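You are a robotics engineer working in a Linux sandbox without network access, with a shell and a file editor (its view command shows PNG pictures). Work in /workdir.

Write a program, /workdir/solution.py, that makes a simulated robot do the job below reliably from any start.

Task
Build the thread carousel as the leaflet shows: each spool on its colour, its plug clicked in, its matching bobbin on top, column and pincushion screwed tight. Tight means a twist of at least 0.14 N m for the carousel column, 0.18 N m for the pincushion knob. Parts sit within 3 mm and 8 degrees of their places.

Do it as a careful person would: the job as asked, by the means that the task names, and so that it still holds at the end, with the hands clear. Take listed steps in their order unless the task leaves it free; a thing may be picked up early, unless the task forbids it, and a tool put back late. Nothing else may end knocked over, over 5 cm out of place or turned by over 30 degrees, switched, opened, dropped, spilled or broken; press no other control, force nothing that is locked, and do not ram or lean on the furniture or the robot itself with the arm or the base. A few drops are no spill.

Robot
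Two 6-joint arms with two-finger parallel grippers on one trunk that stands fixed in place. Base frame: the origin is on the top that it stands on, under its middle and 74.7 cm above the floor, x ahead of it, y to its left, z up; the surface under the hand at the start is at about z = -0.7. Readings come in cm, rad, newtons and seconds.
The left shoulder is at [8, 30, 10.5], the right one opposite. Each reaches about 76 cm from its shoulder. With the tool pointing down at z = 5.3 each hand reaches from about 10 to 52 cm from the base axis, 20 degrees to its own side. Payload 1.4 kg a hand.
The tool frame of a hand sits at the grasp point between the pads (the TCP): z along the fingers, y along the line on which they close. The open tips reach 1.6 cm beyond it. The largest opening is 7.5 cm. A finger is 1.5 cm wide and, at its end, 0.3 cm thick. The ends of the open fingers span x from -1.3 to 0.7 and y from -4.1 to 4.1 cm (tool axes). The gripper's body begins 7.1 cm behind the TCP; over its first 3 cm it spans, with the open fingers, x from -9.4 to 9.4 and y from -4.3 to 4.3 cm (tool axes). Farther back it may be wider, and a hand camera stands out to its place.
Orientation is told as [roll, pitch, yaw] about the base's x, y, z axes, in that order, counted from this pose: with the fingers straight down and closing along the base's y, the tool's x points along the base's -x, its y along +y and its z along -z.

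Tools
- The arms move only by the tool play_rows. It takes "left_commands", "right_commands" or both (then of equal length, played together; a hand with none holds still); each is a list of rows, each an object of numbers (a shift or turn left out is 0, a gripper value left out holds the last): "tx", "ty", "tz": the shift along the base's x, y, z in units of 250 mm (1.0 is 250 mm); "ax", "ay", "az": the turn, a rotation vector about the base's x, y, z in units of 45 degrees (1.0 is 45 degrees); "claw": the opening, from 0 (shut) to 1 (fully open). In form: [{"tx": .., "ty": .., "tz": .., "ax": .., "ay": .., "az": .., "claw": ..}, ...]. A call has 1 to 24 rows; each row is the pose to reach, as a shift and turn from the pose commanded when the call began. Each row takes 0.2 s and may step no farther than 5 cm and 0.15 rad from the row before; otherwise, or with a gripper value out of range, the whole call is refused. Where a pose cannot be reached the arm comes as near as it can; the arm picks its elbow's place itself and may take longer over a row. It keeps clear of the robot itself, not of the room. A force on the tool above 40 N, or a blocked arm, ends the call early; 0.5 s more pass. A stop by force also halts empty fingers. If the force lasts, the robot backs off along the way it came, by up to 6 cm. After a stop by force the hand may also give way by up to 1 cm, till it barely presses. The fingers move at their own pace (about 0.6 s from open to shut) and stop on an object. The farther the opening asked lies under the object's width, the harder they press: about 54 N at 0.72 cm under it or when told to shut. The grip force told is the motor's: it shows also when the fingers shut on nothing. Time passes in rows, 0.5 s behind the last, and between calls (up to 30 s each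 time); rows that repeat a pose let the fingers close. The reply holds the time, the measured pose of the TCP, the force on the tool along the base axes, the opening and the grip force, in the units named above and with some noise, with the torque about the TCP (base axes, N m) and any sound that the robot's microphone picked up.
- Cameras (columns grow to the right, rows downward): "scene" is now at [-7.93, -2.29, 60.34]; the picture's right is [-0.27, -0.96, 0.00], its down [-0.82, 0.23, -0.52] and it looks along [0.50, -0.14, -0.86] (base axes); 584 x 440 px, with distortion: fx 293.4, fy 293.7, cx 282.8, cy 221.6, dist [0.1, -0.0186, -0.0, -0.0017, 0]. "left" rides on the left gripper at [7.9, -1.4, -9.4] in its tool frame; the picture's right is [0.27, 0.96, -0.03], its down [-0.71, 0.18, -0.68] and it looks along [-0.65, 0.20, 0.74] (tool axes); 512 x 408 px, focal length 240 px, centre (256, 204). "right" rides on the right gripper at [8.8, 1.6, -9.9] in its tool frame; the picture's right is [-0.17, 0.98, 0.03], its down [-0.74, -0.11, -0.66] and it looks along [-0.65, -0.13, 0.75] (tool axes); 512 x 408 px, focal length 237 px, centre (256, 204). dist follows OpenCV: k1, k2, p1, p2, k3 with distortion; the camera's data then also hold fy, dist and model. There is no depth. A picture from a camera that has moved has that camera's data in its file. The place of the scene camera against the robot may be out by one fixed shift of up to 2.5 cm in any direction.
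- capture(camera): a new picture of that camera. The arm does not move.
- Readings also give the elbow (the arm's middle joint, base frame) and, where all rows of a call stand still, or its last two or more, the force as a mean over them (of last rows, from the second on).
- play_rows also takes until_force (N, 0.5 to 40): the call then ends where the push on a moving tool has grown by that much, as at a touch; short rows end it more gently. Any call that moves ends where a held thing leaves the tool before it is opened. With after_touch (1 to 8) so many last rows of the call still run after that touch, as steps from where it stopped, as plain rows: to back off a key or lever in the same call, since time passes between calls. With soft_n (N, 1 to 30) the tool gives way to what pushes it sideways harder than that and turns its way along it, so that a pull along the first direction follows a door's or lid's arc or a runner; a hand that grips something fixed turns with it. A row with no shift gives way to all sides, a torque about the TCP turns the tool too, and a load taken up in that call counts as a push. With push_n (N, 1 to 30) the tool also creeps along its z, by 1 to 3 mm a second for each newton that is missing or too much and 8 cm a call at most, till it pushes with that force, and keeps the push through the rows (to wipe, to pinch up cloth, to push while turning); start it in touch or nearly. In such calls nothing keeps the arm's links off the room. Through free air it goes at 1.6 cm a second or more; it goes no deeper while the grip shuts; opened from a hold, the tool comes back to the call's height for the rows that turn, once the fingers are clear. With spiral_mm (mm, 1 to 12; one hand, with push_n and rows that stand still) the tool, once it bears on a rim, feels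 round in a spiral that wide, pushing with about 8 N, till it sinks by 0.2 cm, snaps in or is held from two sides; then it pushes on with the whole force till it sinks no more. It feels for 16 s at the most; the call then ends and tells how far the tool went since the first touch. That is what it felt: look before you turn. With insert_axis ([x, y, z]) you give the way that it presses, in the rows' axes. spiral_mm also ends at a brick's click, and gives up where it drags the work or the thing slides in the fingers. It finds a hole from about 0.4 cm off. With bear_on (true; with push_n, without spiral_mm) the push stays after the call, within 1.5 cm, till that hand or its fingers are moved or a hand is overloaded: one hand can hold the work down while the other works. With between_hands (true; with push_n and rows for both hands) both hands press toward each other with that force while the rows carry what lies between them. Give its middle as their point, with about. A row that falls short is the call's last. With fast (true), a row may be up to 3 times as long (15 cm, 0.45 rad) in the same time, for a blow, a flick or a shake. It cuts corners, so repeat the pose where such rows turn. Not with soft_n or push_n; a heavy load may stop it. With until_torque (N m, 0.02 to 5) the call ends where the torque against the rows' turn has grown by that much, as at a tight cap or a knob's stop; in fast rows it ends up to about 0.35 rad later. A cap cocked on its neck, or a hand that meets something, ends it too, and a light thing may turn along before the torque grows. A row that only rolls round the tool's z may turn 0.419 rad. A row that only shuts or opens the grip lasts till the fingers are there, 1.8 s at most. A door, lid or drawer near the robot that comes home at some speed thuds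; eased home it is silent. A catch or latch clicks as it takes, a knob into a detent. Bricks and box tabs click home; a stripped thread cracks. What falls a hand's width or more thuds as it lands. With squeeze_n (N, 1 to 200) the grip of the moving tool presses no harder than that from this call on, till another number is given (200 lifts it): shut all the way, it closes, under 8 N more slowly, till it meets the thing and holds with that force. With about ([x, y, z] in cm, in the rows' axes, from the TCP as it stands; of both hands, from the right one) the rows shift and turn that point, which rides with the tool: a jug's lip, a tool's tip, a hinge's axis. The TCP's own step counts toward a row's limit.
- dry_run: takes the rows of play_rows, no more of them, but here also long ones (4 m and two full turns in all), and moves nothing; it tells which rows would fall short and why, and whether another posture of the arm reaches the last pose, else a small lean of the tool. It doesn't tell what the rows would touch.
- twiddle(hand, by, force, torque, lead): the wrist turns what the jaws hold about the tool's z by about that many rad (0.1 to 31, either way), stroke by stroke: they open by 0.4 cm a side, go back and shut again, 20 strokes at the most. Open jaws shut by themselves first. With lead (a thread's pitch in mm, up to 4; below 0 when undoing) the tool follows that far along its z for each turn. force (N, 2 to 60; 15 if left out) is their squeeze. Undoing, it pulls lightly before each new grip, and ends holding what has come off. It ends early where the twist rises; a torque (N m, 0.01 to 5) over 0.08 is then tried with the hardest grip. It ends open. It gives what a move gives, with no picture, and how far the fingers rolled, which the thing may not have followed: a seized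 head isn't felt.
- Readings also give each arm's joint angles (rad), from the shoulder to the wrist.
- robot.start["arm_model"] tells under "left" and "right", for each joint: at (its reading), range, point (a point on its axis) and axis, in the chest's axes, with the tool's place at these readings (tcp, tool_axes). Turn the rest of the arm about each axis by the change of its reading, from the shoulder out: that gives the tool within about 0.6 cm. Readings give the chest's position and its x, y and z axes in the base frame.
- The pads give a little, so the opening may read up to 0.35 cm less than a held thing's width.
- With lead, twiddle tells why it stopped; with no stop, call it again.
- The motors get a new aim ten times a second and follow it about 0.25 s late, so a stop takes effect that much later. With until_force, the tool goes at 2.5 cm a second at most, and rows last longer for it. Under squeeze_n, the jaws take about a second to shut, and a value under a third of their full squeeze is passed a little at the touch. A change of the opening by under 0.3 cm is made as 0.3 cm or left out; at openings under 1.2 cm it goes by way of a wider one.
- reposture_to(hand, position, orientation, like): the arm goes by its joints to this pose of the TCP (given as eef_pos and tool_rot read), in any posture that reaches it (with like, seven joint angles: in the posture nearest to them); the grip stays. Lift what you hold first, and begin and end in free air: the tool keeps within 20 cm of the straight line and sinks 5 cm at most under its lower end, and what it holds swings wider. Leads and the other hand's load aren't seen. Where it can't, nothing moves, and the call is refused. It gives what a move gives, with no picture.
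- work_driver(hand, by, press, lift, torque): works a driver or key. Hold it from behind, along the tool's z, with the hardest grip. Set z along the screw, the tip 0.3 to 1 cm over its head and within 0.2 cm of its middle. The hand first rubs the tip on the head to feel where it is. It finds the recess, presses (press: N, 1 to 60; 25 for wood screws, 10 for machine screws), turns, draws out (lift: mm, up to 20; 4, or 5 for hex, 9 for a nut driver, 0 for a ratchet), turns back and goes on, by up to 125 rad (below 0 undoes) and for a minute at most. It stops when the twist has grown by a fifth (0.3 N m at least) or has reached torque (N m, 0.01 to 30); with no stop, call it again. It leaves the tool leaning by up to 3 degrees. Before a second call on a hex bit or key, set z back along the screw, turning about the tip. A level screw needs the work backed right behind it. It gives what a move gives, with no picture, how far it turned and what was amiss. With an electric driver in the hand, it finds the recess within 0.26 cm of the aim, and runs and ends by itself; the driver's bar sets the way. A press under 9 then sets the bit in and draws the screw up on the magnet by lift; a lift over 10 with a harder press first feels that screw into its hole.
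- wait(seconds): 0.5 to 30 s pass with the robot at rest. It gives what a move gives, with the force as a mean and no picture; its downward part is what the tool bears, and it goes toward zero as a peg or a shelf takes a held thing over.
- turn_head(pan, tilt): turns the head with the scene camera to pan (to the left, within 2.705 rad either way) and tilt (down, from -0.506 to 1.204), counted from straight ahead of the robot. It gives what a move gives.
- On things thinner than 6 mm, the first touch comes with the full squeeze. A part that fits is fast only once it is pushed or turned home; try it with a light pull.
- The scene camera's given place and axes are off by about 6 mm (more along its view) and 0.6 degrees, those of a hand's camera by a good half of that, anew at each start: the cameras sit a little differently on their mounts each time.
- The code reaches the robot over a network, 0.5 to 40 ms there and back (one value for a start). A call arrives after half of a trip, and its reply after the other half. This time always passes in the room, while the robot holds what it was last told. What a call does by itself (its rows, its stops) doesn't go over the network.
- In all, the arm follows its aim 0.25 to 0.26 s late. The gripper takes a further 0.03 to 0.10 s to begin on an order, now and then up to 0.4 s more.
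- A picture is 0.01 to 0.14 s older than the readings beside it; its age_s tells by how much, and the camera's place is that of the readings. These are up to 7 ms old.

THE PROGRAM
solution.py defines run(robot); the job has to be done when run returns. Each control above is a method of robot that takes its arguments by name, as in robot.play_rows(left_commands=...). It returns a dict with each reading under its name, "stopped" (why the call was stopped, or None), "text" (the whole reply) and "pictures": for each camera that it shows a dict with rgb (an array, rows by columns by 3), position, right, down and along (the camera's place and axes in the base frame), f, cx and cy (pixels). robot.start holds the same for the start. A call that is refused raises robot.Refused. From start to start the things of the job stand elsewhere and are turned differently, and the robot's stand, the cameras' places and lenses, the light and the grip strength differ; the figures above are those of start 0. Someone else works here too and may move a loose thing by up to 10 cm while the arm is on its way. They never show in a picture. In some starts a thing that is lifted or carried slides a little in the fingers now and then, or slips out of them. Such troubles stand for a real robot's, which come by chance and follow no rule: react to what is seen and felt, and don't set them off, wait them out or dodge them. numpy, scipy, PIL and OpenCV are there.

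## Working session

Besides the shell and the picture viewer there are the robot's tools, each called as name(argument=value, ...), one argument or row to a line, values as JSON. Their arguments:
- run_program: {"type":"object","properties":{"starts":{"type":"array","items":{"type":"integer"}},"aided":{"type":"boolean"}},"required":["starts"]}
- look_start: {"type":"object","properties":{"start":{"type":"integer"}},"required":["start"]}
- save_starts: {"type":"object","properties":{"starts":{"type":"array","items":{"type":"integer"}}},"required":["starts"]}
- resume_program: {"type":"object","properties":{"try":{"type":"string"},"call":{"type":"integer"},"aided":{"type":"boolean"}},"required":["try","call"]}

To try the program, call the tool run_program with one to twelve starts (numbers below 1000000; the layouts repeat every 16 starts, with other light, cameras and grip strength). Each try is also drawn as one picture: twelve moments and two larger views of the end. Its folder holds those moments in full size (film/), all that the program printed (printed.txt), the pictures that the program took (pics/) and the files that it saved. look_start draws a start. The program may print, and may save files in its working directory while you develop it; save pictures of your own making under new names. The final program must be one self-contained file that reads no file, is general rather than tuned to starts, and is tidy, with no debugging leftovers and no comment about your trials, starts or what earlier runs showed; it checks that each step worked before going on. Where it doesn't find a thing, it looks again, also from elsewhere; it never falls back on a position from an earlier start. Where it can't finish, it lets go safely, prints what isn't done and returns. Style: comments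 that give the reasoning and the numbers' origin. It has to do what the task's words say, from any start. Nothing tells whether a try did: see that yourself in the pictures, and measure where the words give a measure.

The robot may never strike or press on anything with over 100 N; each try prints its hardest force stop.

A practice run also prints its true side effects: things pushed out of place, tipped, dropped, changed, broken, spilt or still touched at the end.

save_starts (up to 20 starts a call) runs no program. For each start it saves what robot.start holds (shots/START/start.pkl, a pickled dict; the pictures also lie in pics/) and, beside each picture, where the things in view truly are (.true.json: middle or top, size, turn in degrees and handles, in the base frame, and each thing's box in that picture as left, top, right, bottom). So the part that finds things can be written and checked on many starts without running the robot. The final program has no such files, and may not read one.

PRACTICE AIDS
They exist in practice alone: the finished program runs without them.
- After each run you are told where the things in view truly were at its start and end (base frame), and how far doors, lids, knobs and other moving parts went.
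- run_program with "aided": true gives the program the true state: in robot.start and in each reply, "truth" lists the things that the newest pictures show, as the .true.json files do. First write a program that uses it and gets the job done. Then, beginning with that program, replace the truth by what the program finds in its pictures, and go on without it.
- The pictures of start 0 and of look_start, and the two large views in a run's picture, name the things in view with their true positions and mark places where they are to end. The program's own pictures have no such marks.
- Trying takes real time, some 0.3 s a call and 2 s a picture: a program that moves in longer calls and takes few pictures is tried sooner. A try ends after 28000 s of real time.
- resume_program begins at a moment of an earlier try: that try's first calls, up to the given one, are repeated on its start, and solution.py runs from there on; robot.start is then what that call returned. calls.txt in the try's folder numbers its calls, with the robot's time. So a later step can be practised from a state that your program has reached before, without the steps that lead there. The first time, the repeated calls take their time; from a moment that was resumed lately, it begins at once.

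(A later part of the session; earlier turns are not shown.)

run_program(
  starts=[64,65,73,74,75,76,77,78,79,72],
  aided=true,
)

```text
start 64: the program ran to its end; ended at 1311 s after 736 calls; force stops 0; side effects: none; picture: runs/031_start64/film.png
truly, at the start (base frame, cm): carousel base middle [34.3, -12.4, 1.5], turned -102.0 degrees; red silk spool middle [13.9, 4.4, 1.5], turned -87.0 degrees; red silk bobbin middle [38.8, 5.6, -0.1], turned 90.0 degrees; yellow silk spool middle [46.8, 2.6, 1.5], turned 5.0 degrees; yellow silk bobbin middle [35.9, 13.2, -0.1], turned -75.0 degrees; green silk spool middle [50.2, 17.2, 1.5], turned 178.0 degrees; green silk bobbin middle [39.3, 22.6, -0.1], turned 83.0 degrees; blue silk spool middle [26.5, 2.1, 1.5], turned -72.0 degrees; blue silk bobbin middle [39.6, 0.5, -0.1], turned -71.0 degrees; quilting thimble middle [51.4, -1.0, 0.4], turned -148.0 degrees; brass dish middle [40.6, -38.0, 0.0], turned -169.0 degrees; bobbin plug middle [46.8, -27.1, 0.1], turned -158.0 degrees; bobbin plug middle [18.1, -17.7, 0.1], turned -97.0 degrees; bobbin plug middle [20.0, -30.3, 0.1], turned -177.0 degrees; bobbin plug middle [51.7, -48.9, 0.1], turned -72.0 degrees; carousel column middle [39.1, -26.7, 0.8], turned -71.0 degrees
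truly, at the end (base frame, cm): carousel base middle [34.3, -12.4, 1.5], turned -102.0 degrees; red silk spool middle [31.5, -17.1, 3.5], turned -116.0 degrees; red silk bobbin middle [31.5, -17.1, 7.4], turned 90.0 degrees; yellow silk spool middle [38.1, -16.5, 3.5], turned 109.0 degrees; yellow silk bobbin middle [38.1, -16.5, 7.4], turned -90.0 degrees; green silk spool middle [39.5, -10.2, 3.5], turned 19.0 degrees; green silk bobbin middle [39.5, -10.2, 7.4], turned 23.0 degrees; blue silk spool middle [33.8, -6.8, 3.5], turned -72.0 degrees; blue silk bobbin middle [33.7, -6.8, 7.4], turned -12.0 degrees; quilting thimble middle [28.9, -11.2, 2.4], turned -163.0 degrees; brass dish middle [34.4, -12.4, 10.8], turned -139.0 degrees; bobbin plug middle [31.5, -17.1, 6.2], turned 133.0 degrees; bobbin plug middle [39.5, -10.2, 6.2], turned 78.0 degrees; bobbin plug middle [33.8, -6.8, 6.2], turned 145.0 degrees; bobbin plug middle [38.1, -16.5, 6.2], turned -78.0 degrees; carousel column middle [34.3, -12.4, 6.5], turned 133.0 degrees
1, 2).astype(np.float32)
           ~~~~~~~~~~^^^^^^^^^^^^^^^^^^^^^^^^^^^^^^^^^^^^^^^^^^^
ValueError: cannot reshape array of size 0 into shape (0,2)

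real 1463 in calls 1306 cpu 90 calls 736

start 65: the program ran to its end; ended at 1308 s after 747 calls; force stops 0; side effects: none; picture: runs/031_start65/film.png
truly, at the start (base frame, cm): carousel base middle [20.8, 0.5, 1.7], turned 94.0 degrees; red silk spool middle [25.8, -24.0, 1.7], turned 80.0 degrees; red silk bobbin middle [46.5, 24.8, 0.1], turned 88.0 degrees; yellow silk spool middle [46.4, 0.3, 1.7], turned 123.0 degrees; yellow silk bobbin middle [31.4, 19.0, 0.1], turned 93.0 degrees; green silk spool middle [36.5, 17.2, 1.7], turned 38.0 degrees; green silk bobbin middle [45.4, 30.6, 0.1], turned 168.0 degrees; blue silk spool middle [26.6, 24.4, 1.7], turned -141.0 degrees; blue silk bobbin middle [35.0, 24.8, 0.1], turned -129.0 degrees; quilting thimble middle [37.2, -7.1, 0.6], turned 171.0 degrees; brass dish middle [14.1, -16.3, 0.2], turned 80.0 degrees; bobbin plug middle [33.0, -40.4, 0.3], turned -43.0 degrees; bobbin plug middle [48.1, -15.6, 0.3], turned -164.0 degrees; bobbin plug middle [45.2, -10.8, 0.3], turned -121.0 degrees; bobbin plug middle [46.7, -36.4, 0.3], turned -59.0 degrees; carousel column middle [43.8, -27.5, 1.0], turned -146.0 degrees
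truly, at the end (base frame, cm): carousel base middle [20.8, 0.5, 1.7], turned 93.0 degrees; red silk spool middle [22.3, 5.9, 3.7], turned 126.0 degrees; red silk bobbin middle [22.3, 5.9, 7.6], turned 29.0 degrees; yellow silk spool middle [16.1, 3.5, 3.7], turned 124.0 degrees; yellow silk bobbin middle [16.1, 3.4, 7.6], turned 78.0 degrees; green silk spool middle [16.5, -3.1, 3.7], turned -50.0 degrees; green silk bobbin middle [16.5, -3.2, 7.6], turned 62.0 degrees; blue silk spool middle [22.9, -4.8, 3.7], turned -170.0 degrees; blue silk bobbin middle [22.9, -4.8, 7.6], turned -174.0 degrees; quilting thimble middle [26.4, 0.8, 2.6], turned 156.0 degrees; brass dish middle [20.8, 0.4, 11.0], turned 125.0 degrees; bobbin plug middle [22.3, 5.9, 6.4], turned 64.0 degrees; bobbin plug middle [16.5, -3.1, 6.5], turned -72.0 degrees; bobbin plug middle [22.9, -4.8, 6.5], turned -75.0 degrees; bobbin plug middle [16.1, 3.5, 6.4], turned 154.0 degrees; carousel column middle [20.8, 0.5, 6.7], turned -52.0 degrees
Setback: the knob has been moved.
Setback: the knob has been moved.
Setback: the knob has been moved.
1, 2).astype(np.float32)
           ~~~~~~~~~~^^^^^^^^^^^^^^^^^^^^^^^^^^^^^^^^^^^^^^^^^^^
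ValueError: cannot reshape array of size 0 into shape (0,2)

real 1446 in calls 1287 cpu 92 calls 747

start 73: the program ran to its end; ended at 1428 s after 807 calls; force stops 0; side effects: none; picture: runs/031_start73/film.png
truly, at the start (base frame, cm): carousel base middle [41.8, 6.7, 1.5], turned -172.0 degrees; red silk spool middle [18.3, 25.0, 1.6], turned -35.0 degrees; red silk bobbin middle [41.8, 26.1, -0.1], turned 135.0 degrees; yellow silk spool middle [23.2, 0.7, 1.6], turned 162.0 degrees; yellow silk bobbin middle [35.6, 51.7, -0.1], turned 137.0 degrees; green silk spool middle [38.5, 22.7, 1.6], turned -90.0 degrees; green silk bobbin middle [27.3, 31.3, -0.1], turned 157.0 degrees; blue silk spool middle [54.5, 26.9, 1.6], turned 93.0 degrees; blue silk bobbin middle [37.0, 43.8, -0.1], turned 108.0 degrees; quilting thimble middle [31.2, -6.7, 0.4], turned -135.0 degrees; brass dish middle [49.6, -27.0, 0.0], turned -127.0 degrees; bobbin plug middle [22.5, 15.7, 0.2], turned -174.0 degrees; bobbin plug middle [52.1, 11.7, 0.2], turned 112.0 degrees; bobbin plug middle [19.2, 6.1, 0.2], turned 71.0 degrees; bobbin plug middle [26.6, -26.0, 0.2], turned -71.0 degrees; carousel column middle [18.2, -20.3, 0.9], turned 145.0 degrees
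truly, at the end (base frame, cm): carousel base middle [41.8, 6.7, 1.5], turned -172.0 degrees; red silk spool middle [36.3, 7.7, 3.6], turned 160.0 degrees; red silk bobbin middle [36.3, 7.7, 7.4], turned 75.0 degrees; yellow silk spool middle [39.2, 1.7, 3.6], turned 162.0 degrees; yellow silk bobbin middle [39.2, 1.7, 7.4], turned 62.0 degrees; green silk spool middle [45.7, 2.7, 3.6], turned -133.0 degrees; green silk bobbin middle [45.7, 2.6, 7.4], turned 111.0 degrees; blue silk spool middle [46.8, 9.2, 3.6], turned 76.0 degrees; blue silk bobbin middle [46.9, 9.2, 7.4], turned 18.0 degrees; quilting thimble middle [41.0, 12.2, 2.4], turned -150.0 degrees; brass dish middle [41.8, 6.8, 10.8], turned -97.0 degrees; bobbin plug middle [45.7, 2.7, 6.3], turned -87.0 degrees; bobbin plug middle [39.2, 1.7, 6.3], turned -140.0 degrees; bobbin plug middle [36.3, 7.7, 6.3], turned -160.0 degrees; bobbin plug middle [46.8, 9.2, 6.3], turned 102.0 degrees; carousel column middle [41.8, 6.7, 6.5], turned -62.0 degrees
1, 2).astype(np.float32)
           ~~~~~~~~~~^^^^^^^^^^^^^^^^^^^^^^^^^^^^^^^^^^^^^^^^^^^
ValueError: cannot reshape array of size 0 into shape (0,2)

real 1615 in calls 1468 cpu 85 calls 807

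start 74: the program ran to its end; ended at 1290 s after 751 calls; force stops 0; side effects: none; picture: runs/031_start74/film.png
truly, at the start (base frame, cm): carousel base middle [18.8, -1.0, 1.8], turned 0.0 degrees; red silk spool middle [45.0, 28.1, 1.9], turned 163.0 degrees; red silk bobbin middle [39.6, 22.2, 0.2], turned -151.0 degrees; yellow silk spool middle [37.4, 29.6, 1.9], turned -110.0 degrees; yellow silk bobbin middle [50.5, 22.7, 0.2], turned 177.0 degrees; green silk spool middle [32.5, 42.1, 1.9], turned -120.0 degrees; green silk bobbin middle [38.8, 10.2, 0.2], turned 156.0 degrees; blue silk spool middle [22.9, -28.1, 1.9], turned 105.0 degrees; blue silk bobbin middle [44.2, 13.3, 0.2], turned 154.0 degrees; quilting thimble middle [55.7, -32.1, 0.7], turned 64.0 degrees; brass dish middle [40.9, -31.8, 0.3], turned -36.0 degrees; bobbin plug middle [50.5, -11.0, 0.5], turned -45.0 degrees; bobbin plug middle [32.7, -9.6, 0.5], turned 122.0 degrees; bobbin plug middle [15.4, -20.8, 0.5], turned -151.0 degrees; bobbin plug middle [19.5, -35.2, 0.5], turned -139.0 degrees; carousel column middle [38.0, -1.6, 1.2], turned 163.0 degrees
truly, at the end (base frame, cm): carousel base middle [18.8, -1.0, 1.8], turned 0.0 degrees; red silk spool middle [24.2, -2.8, 3.9], turned 180.0 degrees; red silk bobbin middle [24.2, -2.8, 7.7], turned 164.0 degrees; yellow silk spool middle [22.2, 3.4, 3.9], turned 129.0 degrees; yellow silk bobbin middle [22.2, 3.4, 7.7], turned 147.0 degrees; green silk spool middle [15.6, 3.5, 3.9], turned 164.0 degrees; green silk bobbin middle [15.5, 3.4, 7.7], turned 156.0 degrees; blue silk spool middle [13.5, -2.8, 3.9], turned 149.0 degrees; blue silk bobbin middle [13.4, -2.8, 7.7], turned 109.0 degrees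; quilting thimble middle [18.9, -6.6, 2.7], turned 108.0 degrees; brass dish middle [18.8, -1.0, 11.1], turned 24.0 degrees; bobbin plug middle [15.6, 3.5, 6.6], turned 59.0 degrees; bobbin plug middle [22.2, 3.4, 6.6], turned 57.0 degrees; bobbin plug middle [13.5, -2.8, 6.6], turned -60.0 degrees; carousel column middle [18.8, -1.0, 6.8], turned -43.0 degrees; pincushion knob middle [18.8, -1.0, 13.3], turned -135.0 degrees
The carousel is built.
real 1413 in calls 1260 cpu 85 calls 751

start 75: the program ran to its end; ended at 882 s after 540 calls; force stops 0; side effects: none; picture: runs/031_start75/film.png
truly, at the start (base frame, cm): carousel base middle [24.0, -8.5, 1.6], turned -108.0 degrees; red silk spool middle [8.5, 7.9, 1.6], turned -86.0 degrees; red silk bobbin middle [39.6, 24.2, 0.0], turned 66.0 degrees; yellow silk spool middle [40.3, -1.2, 1.6], turned 82.0 degrees; yellow silk bobbin middle [30.1, 14.9, 0.0], turned -64.0 degrees; green silk spool middle [43.6, -12.6, 1.6], turned 73.0 degrees; green silk bobbin middle [41.5, 8.8, 0.0], turned 117.0 degrees; blue silk spool middle [67.8, -34.1, 1.6], turned 2.0 degrees; blue silk bobbin middle [21.5, 6.3, 0.0], turned -9.0 degrees; quilting thimble middle [29.0, -30.6, 0.5], turned -12.0 degrees; brass dish middle [49.8, -38.4, 0.1], turned -98.0 degrees; bobbin plug middle [26.2, -52.7, 0.2], turned 177.0 degrees; bobbin plug middle [39.4, -25.7, 0.2], turned 46.0 degrees; bobbin plug middle [17.5, -27.5, 0.2], turned 157.0 degrees; bobbin plug middle [46.7, -46.2, 0.2], turned 85.0 degrees; carousel column middle [48.4, -32.1, 0.9], turned -148.0 degrees
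truly, at the end (base frame, cm): carousel base middle [24.1, -8.6, 1.6], turned -109.0 degrees; red silk spool middle [20.8, -13.0, 3.6], turned -116.0 degrees; red silk bobbin middle [39.6, 24.2, 0.0], turned 66.0 degrees; yellow silk spool middle [27.3, -13.1, 3.6], turned 148.0 degrees; yellow silk bobbin middle [30.1, 14.9, 0.0], turned -64.0 degrees; green silk spool middle [29.4, -6.9, 3.6], turned 41.0 degrees; green silk bobbin middle [41.5, 8.8, 0.0], turned 117.0 degrees; blue silk spool middle [24.3, -3.0, 3.6], turned 60.0 degrees; blue silk bobbin middle [21.5, 6.3, 0.0], turned -9.0 degrees; quilting thimble middle [29.0, -30.6, 0.5], turned -12.0 degrees; brass dish middle [49.8, -38.4, 0.1], turned -98.0 degrees; bobbin plug middle [26.2, -52.7, 0.2], turned 177.0 degrees; bobbin plug middle [27.3, -13.1, 6.4], turned -89.0 degrees; bobbin plug middle [29.4, -6.9, 6.3], turned 39.0 degrees; bobbin plug middle [20.8, -13.0, 6.4], turned -49.0 degrees; carousel column middle [24.1, -8.6, 6.5], turned -53.0 degrees
Setback: the plug is not where it was.
Setback: neither hand can carry the plug.
Setback: neither hand can carry the plug.
Setback: neither hand can carry the plug.
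Setback: neither hand can carry the plug.
Setback: neither hand can carry the plug.
Setback: neither hand can carry the plug.
Stopped: neither hand can carry the plug.
Not done: blue plug, red bobbin, yellow bobbin, green bobbin, blue bobbin, thimble, dish, knob.
real 772 in calls 613 cpu 89 calls 540

start 76: the program ran to its end; ended at 1473 s after 829 calls; force stops 0; side effects: none; picture: runs/031_start76/film.png
truly, at the start (base frame, cm): carousel base middle [34.0, -1.1, 1.7], turned -91.0 degrees; red silk spool middle [37.2, 19.1, 1.7], turned 21.0 degrees; red silk bobbin middle [48.7, -8.7, 0.1], turned -8.0 degrees; yellow silk spool middle [23.7, 40.4, 1.7], turned 1.0 degrees; yellow silk bobbin middle [45.2, 18.5, 0.1], turned 103.0 degrees; green silk spool middle [41.5, 38.3, 1.7], turned -155.0 degrees; green silk bobbin middle [27.4, 29.2, 0.1], turned 51.0 degrees; blue silk spool middle [58.4, -35.1, 1.7], turned -91.0 degrees; blue silk bobbin middle [33.4, 14.1, 0.1], turned 80.0 degrees; quilting thimble middle [15.5, -15.5, 0.5], turned -91.0 degrees; brass dish middle [14.5, -0.1, 0.2], turned -103.0 degrees; bobbin plug middle [44.8, -29.4, 0.3], turned -164.0 degrees; bobbin plug middle [49.8, -18.2, 0.3], turned 45.0 degrees; bobbin plug middle [30.3, -16.0, 0.3], turned -53.0 degrees; bobbin plug middle [23.8, -21.8, 0.3], turned -119.0 degrees; carousel column middle [26.5, -31.6, 1.0], turned -162.0 degrees
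truly, at the end (base frame, cm): carousel base middle [34.1, -1.1, 1.7], turned -92.0 degrees; red silk spool middle [32.2, -6.3, 3.7], turned -54.0 degrees; red silk bobbin middle [32.2, -6.2, 7.6], turned 22.0 degrees; yellow silk spool middle [38.5, -4.5, 3.7], turned -57.0 degrees; yellow silk bobbin middle [38.6, -4.5, 7.6], turned 118.0 degrees; green silk spool middle [38.7, 2.0, 3.7], turned -8.0 degrees; green silk bobbin middle [38.7, 2.0, 7.6], turned -27.0 degrees; blue silk spool middle [32.5, 4.4, 3.7], turned 166.0 degrees; blue silk bobbin middle [32.6, 4.4, 7.6], turned 20.0 degrees; quilting thimble middle [28.5, -0.9, 2.5], turned 74.0 degrees; brass dish middle [34.1, -1.0, 11.0], turned -134.0 degrees; bobbin plug middle [32.2, -6.3, 6.4], turned 161.0 degrees; bobbin plug middle [32.5, 4.4, 6.5], turned 35.0 degrees; bobbin plug middle [38.5, -4.5, 6.4], turned -63.0 degrees; bobbin plug middle [38.7, 2.0, 6.4], turned 50.0 degrees; carousel column middle [34.1, -1.1, 6.6], turned 143.0 degrees
1, 2).astype(np.float32)
           ~~~~~~~~~~^^^^^^^^^^^^^^^^^^^^^^^^^^^^^^^^^^^^^^^^^^^
ValueError: cannot reshape array of size 0 into shape (0,2)

real 1682 in calls 1526 cpu 88 calls 829

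start 77: the program ran to its end; ended at 946 s after 786 calls; force stops 0; side effects: none; picture: runs/031_start77/film.png
truly, at the start (base frame, cm): carousel base middle [39.1, -9.4, 1.5], turned -10.0 degrees; red silk spool middle [25.7, -0.7, 1.5], turned 77.0 degrees; red silk bobbin middle [37.7, 30.3, -0.1], turned 77.0 degrees; yellow silk spool middle [37.0, 8.7, 1.5], turned -128.0 degrees; yellow silk bobbin middle [19.7, 5.2, -0.1], turned -125.0 degrees; green silk spool middle [42.1, 24.0, 1.5], turned -129.0 degrees; green silk bobbin middle [42.7, 36.9, -0.1], turned -140.0 degrees; blue silk spool middle [19.8, 19.5, 1.5], turned 86.0 degrees; blue silk bobbin middle [30.1, 19.3, -0.1], turned 74.0 degrees; quilting thimble middle [14.5, 1.8, 0.4], turned 67.0 degrees; bobbin plug middle [46.0, -27.1, 0.1], turned -53.0 degrees; bobbin plug middle [44.8, -31.6, 0.1], turned -42.0 degrees; bobbin plug middle [14.3, -6.6, 0.1], turned -73.0 degrees; bobbin plug middle [13.0, -28.9, 0.1], turned -137.0 degrees; carousel column middle [13.6, -13.5, 0.8], turned -7.0 degrees; pincushion knob middle [17.6, -22.2, 1.7], turned -2.0 degrees
truly, at the end (base frame, cm): carousel base middle [39.1, -9.4, 1.5], turned -10.0 degrees; red silk spool middle [44.0, -12.1, 3.5], turned 38.0 degrees; yellow silk spool middle [43.1, -5.5, 3.5], turned 158.0 degrees; yellow silk bobbin middle [19.7, 5.2, -0.1], turned -125.0 degrees; green silk spool middle [36.7, -4.3, 3.5], turned -173.0 degrees; blue silk spool middle [33.5, -10.1, 3.5], turned 121.0 degrees; blue silk bobbin middle [30.1, 19.3, -0.1], turned 74.0 degrees; quilting thimble middle [14.5, 1.8, 0.4], turned 67.0 degrees; brass dish middle [29.2, -50.4, 0.0], turned 49.0 degrees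; bobbin plug middle [44.0, -12.1, 6.3], turned -95.0 degrees; bobbin plug middle [43.1, -5.5, 6.2], turned 83.0 degrees; bobbin plug middle [36.6, -4.3, 6.2], turned 72.0 degrees; bobbin plug middle [13.0, -28.9, 0.1], turned -137.0 degrees; carousel column middle [39.1, -9.4, 6.4], turned -59.0 degrees; pincushion knob middle [17.6, -22.2, 1.7], turned -2.0 degrees; plug block middle [32.7, -28.3, 0.3], turned -142.0 degrees
Setback: the column slipped out of the fingers.
Setback: the blue spool is not where it was.
Setback: the right arm finds no free way.
Setback: the right arm finds no free way.
Setback: the right arm finds no free way.
Setback: the right arm finds no free way.
Setback: the right arm finds no free way.
Setback: the right arm finds no free way.
Setback: the right arm finds no free way.
Stopped: the right arm finds no free way.
Not done: blue plug, red bobbin, yellow bobbin, green bobbin, blue bobbin, thimble, dish, knob.
real 910 in calls 675 cpu 157 calls 786

start 78: the program ran to its end; ended at 1287 s after 740 calls; force stops 0; side effects: none; picture: runs/031_start78/film.png
truly, at the start (base frame, cm): carousel base middle [38.4, 1.5, 1.3], turned -115.0 degrees; red silk spool middle [25.7, 10.1, 1.4], turned -177.0 degrees; red silk bobbin middle [44.8, 28.3, -0.3], turned 132.0 degrees; yellow silk spool middle [41.2, 20.0, 1.4], turned 153.0 degrees; yellow silk bobbin middle [34.1, 13.2, -0.3], turned -3.0 degrees; green silk spool middle [57.4, 29.3, 1.4], turned 1.0 degrees; green silk bobbin middle [50.0, -4.0, -0.3], turned 94.0 degrees; blue silk spool middle [52.0, 8.6, 1.4], turned 12.0 degrees; blue silk bobbin middle [46.2, 11.9, -0.3], turned -83.0 degrees; quilting thimble middle [20.2, 5.2, 0.2], turned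 18.0 degrees; brass dish middle [52.1, -32.8, -0.2], turned -26.0 degrees; bobbin plug middle [17.8, -20.1, 0.0], turned -73.0 degrees; bobbin plug middle [27.4, -16.9, 0.0], turned -61.0 degrees; bobbin plug middle [23.1, -30.4, 0.0], turned -126.0 degrees; bobbin plug middle [12.9, 2.6, 0.0], turned 100.0 degrees; carousel column middle [40.3, -31.2, 0.7], turned 109.0 degrees
truly, at the end (base frame, cm): carousel base middle [38.4, 1.5, 1.3], turned -115.0 degrees; red silk spool middle [34.6, -2.6, 3.4], turned 167.0 degrees; red silk bobbin middle [34.6, -2.6, 7.2], turned 116.0 degrees; yellow silk spool middle [41.2, -3.3, 3.4], turned 132.0 degrees; yellow silk bobbin middle [41.2, -3.4, 7.2], turned -3.0 degrees; green silk spool middle [43.9, 2.6, 3.4], turned -45.0 degrees; green silk bobbin middle [43.9, 2.6, 7.2], turned 108.0 degrees; blue silk spool middle [39.1, 7.1, 3.4], turned -46.0 degrees; blue silk bobbin middle [39.1, 7.1, 7.2], turned -172.0 degrees; quilting thimble middle [33.4, 3.9, 2.2], turned 63.0 degrees; brass dish middle [38.4, 1.6, 10.6], turned -11.0 degrees; bobbin plug middle [34.6, -2.6, 6.1], turned -169.0 degrees; bobbin plug middle [41.2, -3.3, 6.1], turned -69.0 degrees; bobbin plug middle [39.1, 7.1, 6.1], turned 55.0 degrees; bobbin plug middle [43.9, 2.6, 6.1], turned 55.0 degrees; carousel column middle [38.4, 1.5, 6.3], turned -70.0 degrees
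Setback: the yellow bobbin is not where it was.
1, 2).astype(np.float32)
           ~~~~~~~~~~^^^^^^^^^^^^^^^^^^^^^^^^^^^^^^^^^^^^^^^^^^^
ValueError: cannot reshape array of size 0 into shape (0,2)

real 1463 in calls 1319 cpu 80 calls 740

start 79: the program ran to its end; ended at 1256 s after 727 calls; force stops 0; side effects: none; picture: runs/031_start79/film.png
truly, at the start (base frame, cm): carousel base middle [27.7, 15.6, 2.0], turned 153.0 degrees; red silk spool middle [8.9, -3.3, 2.0], turned 102.0 degrees; red silk bobbin middle [44.1, 9.4, 0.4], turned 173.0 degrees; yellow silk spool middle [42.3, 33.7, 2.0], turned -61.0 degrees; yellow silk bobbin middle [46.0, 24.0, 0.4], turned -139.0 degrees; green silk spool middle [41.0, 48.2, 2.0], turned -32.0 degrees; green silk bobbin middle [54.3, 13.4, 0.4], turned -169.0 degrees; blue silk spool middle [47.8, 16.2, 2.0], turned 81.0 degrees; blue silk bobbin middle [61.1, 34.6, 0.4], turned 110.0 degrees; quilting thimble middle [36.7, 3.1, 0.9], turned 143.0 degrees; brass dish middle [45.3, -14.1, 0.5], turned -146.0 degrees; bobbin plug middle [32.0, -3.0, 0.6], turned -15.0 degrees; bobbin plug middle [44.8, -34.7, 0.6], turned -159.0 degrees; bobbin plug middle [48.8, -29.9, 0.6], turned -115.0 degrees; bobbin plug middle [24.2, -4.3, 0.6], turned 116.0 degrees; carousel column middle [23.9, -28.5, 1.3], turned -27.0 degrees
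truly, at the end (base frame, cm): carousel base middle [27.7, 15.6, 2.0], turned 153.0 degrees; red silk spool middle [23.8, 19.5, 4.0], turned 141.0 degrees; red silk bobbin middle [23.8, 19.5, 7.9], turned 127.0 degrees; yellow silk spool middle [22.7, 13.0, 4.0], turned 180.0 degrees; yellow silk bobbin middle [22.7, 13.0, 7.9], turned 176.0 degrees; green silk spool middle [28.6, 10.1, 4.0], turned -122.0 degrees; green silk bobbin middle [28.6, 10.1, 7.9], turned 146.0 degrees; blue silk spool middle [33.2, 14.7, 4.0], turned 112.0 degrees; quilting thimble middle [30.2, 20.5, 2.9], turned -7.0 degrees; brass dish middle [27.6, 15.6, 11.3], turned -26.0 degrees; bobbin plug middle [28.6, 10.1, 6.7], turned -68.0 degrees; bobbin plug middle [22.7, 13.0, 6.7], turned -172.0 degrees; bobbin plug middle [23.8, 19.5, 6.8], turned 107.0 degrees; carousel column middle [27.7, 15.6, 6.9], turned -157.0 degrees; pincushion knob middle [27.7, 15.6, 13.4], turned -170.0 degrees; plug block middle [31.8, -18.5, 0.8], turned -78.0 degrees
1, 2).astype(np.float32)
           ~~~~~~~~~~^^^^^^^^^^^^^^^^^^^^^^^^^^^^^^^^^^^^^^^^^^^
ValueError: cannot reshape array of size 0 into shape (0,2)

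real 1348 in calls 1204 cpu 82 calls 727

start 72: the program ran to its end; ended at 1478 s after 824 calls; force stops 0; side effects: none; picture: runs/031_start72/film.png
truly, at the start (base frame, cm): carousel base middle [40.1, -13.5, 2.0], turned -70.0 degrees; red silk spool middle [35.3, 7.0, 2.1], turned -26.0 degrees; red silk bobbin middle [45.8, 13.6, 0.4], turned -114.0 degrees; yellow silk spool middle [33.6, 13.4, 2.1], turned 74.0 degrees; yellow silk bobbin middle [34.4, -3.0, 0.4], turned -26.0 degrees; green silk spool middle [46.7, 7.5, 2.1], turned 86.0 degrees; green silk bobbin middle [35.4, 27.4, 0.4], turned 116.0 degrees; blue silk spool middle [20.6, 21.1, 2.1], turned 180.0 degrees; blue silk bobbin middle [14.4, 8.2, 0.4], turned 114.0 degrees; quilting thimble middle [23.3, -19.4, 0.9], turned -60.0 degrees; brass dish middle [39.1, -43.5, 0.5], turned 108.0 degrees; bobbin plug middle [34.6, -29.1, 0.7], turned -144.0 degrees; bobbin plug middle [59.5, -36.2, 0.7], turned 26.0 degrees; bobbin plug middle [27.9, -25.5, 0.7], turned -66.0 degrees; bobbin plug middle [19.7, -27.8, 0.7], turned 138.0 degrees; carousel column middle [55.1, -25.6, 1.4], turned 40.0 degrees
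truly, at the end (base frame, cm): carousel base middle [40.1, -13.5, 2.0], turned -70.0 degrees; red silk spool middle [40.3, -19.0, 4.1], turned -7.0 degrees; red silk bobbin middle [40.3, -19.0, 7.9], turned 171.0 degrees; yellow silk spool middle [45.5, -15.1, 4.1], turned -5.0 degrees; yellow silk bobbin middle [45.6, -15.1, 7.9], turned -87.0 degrees; green silk spool middle [43.3, -8.9, 4.1], turned 27.0 degrees; green silk bobbin middle [43.3, -8.9, 7.9], turned 86.0 degrees; blue silk spool middle [36.7, -9.0, 4.1], turned -137.0 degrees; blue silk bobbin middle [36.7, -9.0, 8.0], turned 68.0 degrees; quilting thimble middle [34.8, -15.3, 2.9], turned -45.0 degrees; brass dish middle [40.1, -13.5, 11.3], turned 125.0 degrees; bobbin plug middle [43.3, -8.9, 6.8], turned 129.0 degrees; bobbin plug middle [40.3, -19.0, 6.8], turned -100.0 degrees; bobbin plug middle [36.7, -9.0, 6.8], turned 69.0 degrees; bobbin plug middle [45.5, -15.1, 6.8], turned -103.0 degrees; carousel column middle [40.1, -13.5, 7.0], turned 51.0 degrees
The carousel is built.
real 1714 in calls 1545 cpu 97 calls 824
```

```bash
cd /workdir && ls && wc -l src/* && dev/s 031 | cut -c1-200 | head -80
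```

```text
__pycache__
dev
pics
runs
shots
solution.py
src
start0
tmp
   113 src/00_head.py
   162 src/10_shapes.py
   272 src/20_view.py
   121 src/30_kin.py
   382 src/40_arm.py
   156 src/50_rig.py
   265 src/60_bench.py
   174 src/70_plan.py
   134 src/80_hand.py
   335 src/90_build.py
  2114 total
== 031_start64
199 UNSETTLED [.08 -.01 -.32] @green spool
276 align 0 [-.1 .04 2.48] [-. -.01 1.] [.11 .02 -.23] @red plug
400 align 0 [-.22 -.56 3.13] [-.01 . 1.] [-.08 -.1 -.38] @green plug
404 align 0 [.18 .03 -.02] [-.02 .01 1.] [-.06 -.08 -.33] @green plug
406 align 0 [-.07 -.04 -.1] [-. .01 1.] [-.14 -.07 -.35] @green plug
464 align 0 [-.08 .11 2.52] [.01 -.01 1.] [.11 .05 -.27] @blue plug
635 lower 0 [.19 .05 1.1] .9 [-.4, .0, 3.0] @knob
639 lower 0 [.17 .14 1.06] .9 [-3.9, -2.5, -.4] @knob
642 align -.16 [.06 .15 -.06] [. . 1.] @knob
736 Traceback (most recent call last): 
File "solution.py", line 2151, in run
try: globals().get('experiment', _run)(REC)
~~~~~~~~~~~~~~~~~~~~~~~~~~~~~~~~~^^^^^
File "solution.py", line 2105, in run
build(rig, slots)
~~~~~^^^^^^^^^^^^
File "solution.py", line 2084, in build
inspect(rig, slots)
~~~~~~~^^^^^^^^^^^^
File "solution.py", line 2070, in inspect
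view = measure(slot, view, 0.35)
File "solution.py", line 1843, in measure
score, pose = rig.bench.sighted(thing, slot.seat, view, 0.05, slot.depth)
~~~~~~~~~~~~~~~~~^^^^^^^^^^^^^^^^^^^^^^^^^^^^^^^^^^^^^^^^^^
File "solution.py", line 1456, in sighted
if view.shows(view.trace(shape, self.base.pose)[0]).sum() < 0.3 * len(view.trace(thing.shape, self.base.pose @ seat)[0]):
~~~~~~~~~~^^^^^^^^^^^^^^^^^^^^^^^^^^^^^^^^^^^^^^
File "solution.py", line 335, in shows
return (depth > 1) & (depth < sample(self.sight, self.project(points), cv2.INTER_NEAREST))
~~~~~~^^^^^^^^^^^^^^^^^^^^^^^^^^^^^^^^^^^^^^^^^^^^^^^^^^^^^
File "solution.py", line 284, in sample
flat = uv.reshape(-1, uv.shape[-2] if uv.ndim > 1 else 1, 2).astype(np.float32)
~~~~~~~~~~^^^^^^^^^^^^^^^^^^^^^^^^^^^^^^^^^^^^^^^^^^^
ValueError: cannot reshape  of size 0 into shape (0,2)

== 031_start65
80 height column .40 .51 
271 align 0 [.32 -.27 2.64] [-.04 .01 1.] [-.01 -.04 -.29] @red plug
273 align 0 [.12 -.04 -.04] [-. -. 1.] [-.08 -.08 -.31] @red plug
275 align 0 [.03 .03 -.03] [-. -. 1.] [-.1 -.06 -.32] @red plug
299 plan plug 4.67 right .42 .53 -110.0 .0 [12.51 12.55 .94] 
334 UNSETTLED [.29 -.22 .32] @yellow plug
334 at grasp [-.14 .37 .3] @yellow plug
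345 grip plug .39 .39 [.04 . .03] [-.09 3.69 -.05] 1.63 
441 align 0 [-.01 -.02 .02] [-. .01 1.] [-.02 .03 -.27] @blue plug
480 lower 0 [.23 -.24 1.27] .85 [2.5, -1.1, 5.4] @red bobbin
507 lower 0 [.32 -.3 1.37] .85 [.4, 1.6, 5.0] @yellow bobbin
530 lower 0 [.08 -.17 1.35] .85 [-.2, 1.1, 3.6] @green bobbin
568 REVIEW knob [.04 -.01 .] 
568 SETBACK the knob has been moved 
571 REVIEW knob [-. . .] 
571 SETBACK the knob has been moved 
574 REVIEW knob [-.04 -.02 .] 
574 SETBACK the knob has been moved 
747 Traceback (most recent call last): 
File "solution.py", line 2151, in run
try: globals().get('experiment', _run)(REC)
~~~~~~~~~~~~~~~~~~~~~~~~~~~~~~~~~^^^^^
File "solution.py", line 2105, in run
build(rig, slots)
~~~~~^^^^^^^^^^^^
File "solution.py", line 2084, in build
inspect(rig, slots)
~~~~~~~^^^^^^^^^^^^
File "solution.py", line 2070, in inspect
view = measure(slot, view, 0.35)
File "solution.py", line 1843, in measure
score, pose = rig.bench.sighted(thing, slot.seat, view, 0.05, slot.depth)
~~~~~~~~~~~~~~~~~^^^^^^^^^^^^^^^^^^^^^^^^^^^^^^^^^^^^^^^^^^
File "solution.py", line 1456, in sighted
if view.shows(view.trace(shape, self.base.pose)[0]).sum() < 0.3 * len(view.trace(thing.shape, self.base.pose @ seat)[0]):
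~~~~~~~~~~^^^^^^^^^^^^^^^^^^^^^^^^^^^^^^^^^^^^^^
File "solution.py", line 335, in shows
return (depth > 1) & (depth < sample(self.sight, self.project(points), cv2.INTER_NEAREST))
~~~~~~^^^^^^^^^^^^^^^^^^^^^^^^^^^^^^^^^^^^^^^^^^^^^^^^^^^^^
File "solution.py", line 284, in sample
flat = uv.reshape(-1, uv.shape[-2] if uv.ndim > 1 else 1, 2).astype(np.float32)
~~~~~~~~~~^^^^^^^^^^^^^^^^^^^^^^^^^^^^^^^^^^^^^^^^^^^
ValueError: cannot reshape  of size 0 into shape (0,2)
```

```bash
cd /workdir && cat src/60_bench.py
```

```text
# ---------------------------------------------------------------- finding the things

# Ranges of hue (degrees) and saturation against the grey mat, with room for the light's cast.
PAINTS = {'red': (-25, 17, 0.35, 9), 'yellow': (43, 70, 0.45, 9), 'green': (90, 165, 0.2, 9), 'blue': (-165, -105, 0.25, 9),
          'purple': (-85, -30, 0.25, 9), 'wood': (27, 50, 0.2, 0.62), 'brown': (8, 36, 0.18, 0.9)}
CREAM = np.array([2.33, 0.33, -1.67], np.float32)  # lightness plus twice the warmth: a plug has 6 % more red than blue
THREADS = ('red', 'yellow', 'green', 'blue')
# Each kind's shape, and the ways it can rest on the mat, the usual one first: degrees from upright, height of its middle.
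KINDS = {'base': (BASE, {0: 0}), 'block': (BLOCK, {90: 1.0}), 'column': (COLUMN, {91: 1.53, 0: 5.125}),
         'dish': (DISH, {0: 0.7, 180: 0.7}), 'knob': (KNOB, {0: 2.475, 62: 2.2, 90: 2.1}), 'spool': (SPOOL, {0: 2.25, 90: 1.65}),
         'bobbin': (BOBBIN, {0: 0.585, 90: 1.03}), 'plug': (PLUG, {96: 0.85}), 'thimble': (THIMBLE, {0: 1.0, 98: 0.85, 180: 1.0})}


def painted(colours, paint):
    low, high, least, most = PAINTS[paint]
    hue, saturation = np.angle(colours, True), np.abs(colours)
    return (hue > low) & (hue < high) & (saturation > least) & (saturation < most)


class Thing:
    def __init__(self, kind, paint=None):
        self.kind, self.paint = kind, paint
        self.shape, self.tilts = KINDS[kind]
        self.drawn = self.shape  # what is matched to pictures: for the base, all that is fitted on it too
        self.pose, self.last = None, None  # where it rests; while it is held or lost, where it rested last
        self.seat = None  # its pose on the base, once it is fitted
        self.setbacks = 0

    def __str__(self):
        return f'{self.paint} {self.kind}' if self.kind in ('spool', 'bobbin') else self.kind

    def leave(self):
        self.pose, self.last = None, self.pose or self.last

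    def as_usual(self, pose):
        return abs(pose.axis[2] - np.cos(next(iter(self.tilts)) * DEG)) < 0.05

    def resting(self, tilt, count):
        """The ways it can rest over the origin at a tilt, in so many directions if that shows."""
        R = turn(tilt * DEG * EY)
        poses = [Pose(self.tilts[tilt] * EZ, R)]
        if self.kind == 'block':  # it may also stand on its narrow side
            poses.append(Pose(BLOCK.half[1] * EZ, R @ turn(90 * DEG * EZ)))
        yaws = np.linspace(0, 2 * np.pi, count if tilt or self.kind == 'base' else 1, endpoint=False)
        return [pose.turned(yaw * EZ, pose.p) for pose in poses for yaw in yaws]

    def likeness(self, view, pose):
        score = view.scores(self.drawn, pose)[0]
        if self.kind != 'plug':
            return score
        # A plug's edges are faint, but all along it is lighter and warmer than the mat on both sides.
        stations = np.linspace(-1.5, 1.5, 11)
        axis = pose(np.outer(stations, EZ))
        out = np.outer(PLUG.radius_at(stations) + 0.3, unit(np.cross(pose.axis, pose.p - view.pose.p)))
        middle, *sides = (np.log(sample(view.image, view.project(axis + k * out)) + 6) @ CREAM for k in (0, 1, -1))
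        return 0.7 * score + 0.45 * np.mean(np.tanh((middle - np.max(sides, 0)) / 0.08) * view.shows(axis))

    def refit(self, views, pose, reaches=(3, 2, 1.5, 1.5)):
        """Slides and turns a resting pose onto the views' edges; gives its score over the views that show it."""
        views = [view for view in views if view.share(self.drawn, pose) > 0.6 * self.shape.least_seen]
        if not views:
            return 0, pose
        pose = fit(views, self.drawn, pose, [1, 1, 0, 0, 0, 0.3], reaches=reaches)
        weights = [(view.share(self.drawn, pose) / view.grain(pose.p)) ** 2 + 1e-9 for view in views]
        odds = 1 if self.as_usual(pose) else 0.9 if self.setbacks else 0.8
        return odds * np.average([self.likeness(view, pose) for view in views], weights=weights), pose

    def match(self, view, views, pixel, tilts=None):
        """The resting pose near a pixel's ray that fits best, with its score."""
        size = max(self.shape.height, 2 * self.shape.radius)
        results = []
        for tilt in tilts or self.tilts:
            poses = [pose.shifted(view.on_plane(pixel, pose.p[2]) * [1, 1, 0]) for pose in self.resting(tilt, 30)]
            grain = view.grain(poses[0].p)
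            step = max(size / 22, 1.2 * grain)
            blur = min(int(0.7 * step / grain), 5)
            for _, pose in view.search(self.drawn, poses, lattice(0.45 * size, step), blur)[:3]:
                score, pose = self.refit([view], pose, (2 + 2 * blur, 2 + blur, 2))
                turns = {'base': (72, 144, 216, 288), 'plug': (180,), 'column': (180,)}.get(self.kind, ())
                results += [(score, pose)] + [self.refit([view], pose.turned(a * DEG * EZ, pose.p)) for a in turns]
        results = [self.refit(views, pose) for _, pose in sorted(results, key=lambda result: -result[0])[:3]]
        return max(results, key=lambda result: result[0])


class Bench:
    """What lies where on the mat."""

    def __init__(self, rig):
        self.rig = rig
        self.things = [Thing('base', 'wood'), Thing('block', 'brown'), Thing('column', 'wood'), Thing('dish', 'yellow'),
                       Thing('knob', 'purple'), *(Thing(kind, paint) for kind in ('spool', 'bobbin') for paint in THREADS),
                       *(Thing('plug') for _ in THREADS), Thing('thimble')]
        self.base = self.things[0]

    def all(self, kind):
        return [thing for thing in self.things if thing.kind == kind]

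    @property
    def fitted(self):
        return [thing for thing in self.things if thing.seat]

    def solids(self, but=()):
        return [solid for thing in self.things if thing.pose and thing not in but for solid in thing.shape.solids(thing.pose)]

    def unknown(self, view):
        """The pixels that look at the mat, and that no known thing accounts for."""
        if view.open_mat is None:
            places = view.on_plane(np.indices(view.sight.shape[::-1]).T.astype(float), 1.5)
            view.open_mat = view.shows(places) & self.rig.on_mat(places) & (norm(places - view.pose.p) < 60)
            view.open_mat &= ~view.patch(self.rig.stand(self.rig.leaflet(CARD)), 4)  # it shows the same things
            view.colour = view.colours(view.open_mat if view.open_mat.any() else view.sight >= 0)
        mask = view.open_mat.copy()
        for solid in self.solids():
            mask &= ~view.patch(solid.corners(), int(0.2 / view.grain(solid.pose.p)) + 2)
        return mask

    def covered(self, spots, view):
        """Which spots of the mat a picture shows from near enough, with room round each for a small thing."""
        around = spots[:, None] + lattice(1.8, 1.8) + EZ
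        shown = view.past(self.solids()).shows(around.reshape(-1, 3)).reshape(len(spots), -1)
        return shown.all(1) & (norm(spots - view.pose.p) < 42)

    def blobs(self, view, paint):
        """Patches of a paint that nothing accounts for: sharpness of the view there, area (cm2), view and pixel."""
        mask = (self.unknown(view) & painted(view.colour, paint)).astype(np.uint8)
        mask = cv2.morphologyEx(cv2.morphologyEx(mask, cv2.MORPH_OPEN, np.ones((2, 2))), cv2.MORPH_CLOSE, np.ones((7, 7)))
        _, _, stats, middles = cv2.connectedComponentsWithStats(mask)
        grains = [view.grain(view.on_plane(middle, 1)) for middle in middles]
        return [(1 / grain, count * grain ** 2, view, middle)
                for grain, count, middle in zip(grains, stats[:, cv2.CC_STAT_AREA], middles)][1:]

    def spots(self, views):
        """Light or dark spots of about a centimetre that nothing accounts for, as view and pixel.

        Those come first that show in every picture of their place: a glint on the robot is elsewhere in the next one.
        """
        spots, maps, worth = [], [], []
        for view in views:
            gy, gx = np.gradient(cv2.GaussianBlur(np.log(view.image + 6) @ CREAM, (0, 0), 3))
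            (gxy, gxx), gyy = np.gradient(gx), np.gradient(gy, axis=0)
            bend = np.abs(gxx + gyy) / 2 - np.hypot((gxx - gyy) / 2, gxy)  # the lesser curvature: lines have none
            near, unknown = cv2.dilate(bend, np.ones((13, 13))), self.unknown(view)
            peaks = (bend == near) & (bend > 0.001) & unknown & (np.abs(view.colour) < 0.25)
            spots += [(view, pixel) for pixel in np.argwhere(peaks)[:, ::-1].astype(float)]
            worth += list(0.4 * np.log(np.minimum(bend[peaks], 0.006)))
            maps.append(np.where(unknown, np.log(np.clip(near / 0.001, 0.3, 6)), 0))
        if not spots:
            return []
        places = np.array([view.on_plane(pixel, 1) for view, pixel in spots])
        votes = np.array([sample(votes, view.project(places), cv2.INTER_NEAREST) for view, votes in zip(views, maps)])
        worth = worth + votes.sum(0) / ((votes != 0).sum(0) + 1)
        free = np.min([solid.distance(places) for solid in self.rig.furniture()], 0) > 0.5
        return [spots[k] for k in np.argsort(-worth) if free[k]]

    def find(self, thing, views):
        """Looks for a painted thing in some pictures, among what no other thing accounts for."""
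        face = 1.6 * thing.shape.radius * max(thing.shape.height, 1.6 * thing.shape.radius)
        blobs = [blob for view in views for blob in self.blobs(view, thing.paint) if blob[1] > 0.2 * face]
        best = (0.45, None)
        for _, _, view, pixel in sorted(blobs, key=lambda b: -b[0] * min(b[1] / face, 1.5 * face / b[1]))[:4]:
            best = max(best, thing.match(view, views, pixel), key=lambda result: result[0])
            if best[0] > 0.7:
                break
        thing.score, thing.pose = best

    def find_pale(self, things, views):
        """Looks for white plugs or the steel thimble, which have no colour to go by."""
        tried, found, kinds = [], [], {thing.kind: thing for thing in things}
        for view, pixel in self.spots(views):
            place = view.on_plane(pixel, 1)
            if sum(norm(place - other) < 2.5 for other in tried) < 2 and len(tried) < 12 + len(views):
                tried.append(place)
                found += [(*thing.match(view, views, pixel), kind) for kind, thing in kinds.items()]
        self.found = found
        for score, pose, kind in sorted(found, key=lambda result: -result[0]):
            missing = [thing for thing in things if thing.kind == kind and thing.pose is None]
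            if score > 0.44 and missing and all(solid.distance(pose.p) > 0.3 for solid in self.solids()):
                missing[0].score, missing[0].pose = score, pose

    def find_all(self, views, things):
        for thing in things:
            if thing.paint:
                self.find(thing, views)
        for thing in self.fitted:
            thing.pose = self.base.pose and self.base.pose @ thing.seat
        if not all(thing.paint for thing in things):
            self.find_pale([thing for thing in things if not thing.paint], views)

    def follow(self, thing, view, afresh=False):
        """Corrects a loose thing's pose from a close picture; afresh, it may also lie quite differently."""
        view = view.past(self.solids([thing]))
        guesses = [thing.pose, view.search(thing.shape, [thing.pose], lattice(1.0, 0.07))[0][1]]
        score, pose = max((thing.refit([view], pose) for pose in guesses), key=lambda result: result[0])
        if afresh:
            score, pose = max((score, pose), thing.match(view, [view], view.project(thing.pose.p)), key=lambda result: result[0])
        score = max(score, view.scores(thing.shape, pose)[0])  # in the hand's shadow, edges tell more than lightness
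        note('follow', thing, score, pose.p - thing.pose.p, pose.angle_to(thing.pose) / DEG, view.anchored)
        if score < (0.36 if thing.paint or afresh else 0.26):  # the bare mat scores up to 0.2
            thing.leave()
            raise Setback(f'the {thing} is not where it was')
        thing.pose = pose

    def review(self, view):
        """Looks anew for the loose things that a picture should show in their places and doesn't. Gives those that moved."""
        moved = []
        for thing in self.things[1:] if view.anchored else ():
            if thing.pose and not thing.seat and norm(thing.pose.p - view.pose.p) < 36 and view.share(thing.shape, thing.pose) > 0.9:
                clear = view.past_load().past(self.solids([thing])).share(thing.shape, thing.pose) > 0.9
                if clear and view.scores(thing.shape, thing.pose, lattice(0.6, 0.1)).max() < 0.2:
                    thing.leave()
                    self.find_all([view], [thing])
                    note('REVIEW', thing, thing.pose and thing.pose.p - thing.last.p)
                    moved += [thing] if thing.pose else []
                    thing.pose = thing.pose or thing.last  # it is sought when its turn comes
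        return moved

    def seat(self, thing, seat):
        """Notes a thing's pose on the base, or with None that it isn't on it."""
        thing.seat, thing.pose = seat, seat and self.base.pose @ seat
        self.base.drawn = Assembly([(BASE, Pose())] + [(other.shape, other.seat) for other in self.fitted])

    def follow_carousel(self, view):
        """Corrects the carousel's pose, and the hand's against it, from a close picture."""
        base = self.base
        if view.share(base.drawn, base.pose) < base.drawn.least_seen:
            return
        guess = view.search(base.drawn, [base.pose], lattice(0.8, 0.08))[0][1]
        loose = [1, 1, 0.04, 0.003, 0.003, 0.1] if view.anchored else [1, 1, 0.3, 0.01, 0.01, 0.1]
        seen = fit([view.past_load()], base.drawn, guess, loose, reaches=(5, 3, 2, 1.5, 1.5))
        score = view.past_load().scores(base.drawn, seen)[0]
        note('carousel', score, seen.p - base.pose.p, turn_of(seen.R @ base.pose.R.T) / DEG, view.anchored)
        if score < 0.4:
            for thing in [base] + self.fitted:
                thing.leave()
            raise Setback('the carousel is not where it was')
        if view.anchored:
            base.pose = Pose(seen.p * [1, 1, 0], swing(seen.axis, EZ) @ seen.R)
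        view.pose = base.pose @ seen.inv @ view.pose
        view.arm.is_at(view.pose @ view.arm.camera.inv)
        for thing in self.fitted:
            thing.pose = base.pose @ thing.seat

    def sighted(self, thing, seat, view, play, rise):
        """Where a fitted thing is in a picture, within some play and rise of a seat: score (None if hidden) and pose."""
        own = [(thing.shape, seat)]
        shape = Assembly([(other.shape, other.seat) for other in self.fitted if other is not thing] + own, own)
        view = view.past_load()
        if view.shows(view.trace(shape, self.base.pose)[0]).sum() < 0.3 * len(view.trace(thing.shape, self.base.pose @ seat)[0]):
            return None, self.base.pose @ seat
        guess = view.search(shape, [self.base.pose], np.outer(np.arange(0, rise + 0.01, 0.05), EZ))[0][1]
        pose = fit([view], shape, guess, [play, play, min(rise, 0.1), 0, 0, 0])
        note('sighted', thing, view.scores(shape, pose)[0], pose.p - self.base.pose.p)
        return view.scores(shape, pose)[0], pose @ seat

    def disc_paints(self, views):
        """The colours of the four discs round the spools' pins."""
        votes = np.zeros((4, 4))
        for view, (k, post) in itertools.product(views, enumerate(POSTS[1:])):
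            self.unknown(view)
            points = self.base.pose(ring(post, 1.4, 0.3)[0])
            u, v = np.round(view.project(points[view.shows(points)])).astype(int).T
            votes[k] += [np.abs(view.colour[v, u]) @ painted(view.colour[v, u], paint) for paint in THREADS]
        return [THREADS[k] for k in max(itertools.permutations(range(4)), key=lambda order: votes[range(4), order].sum())]
```

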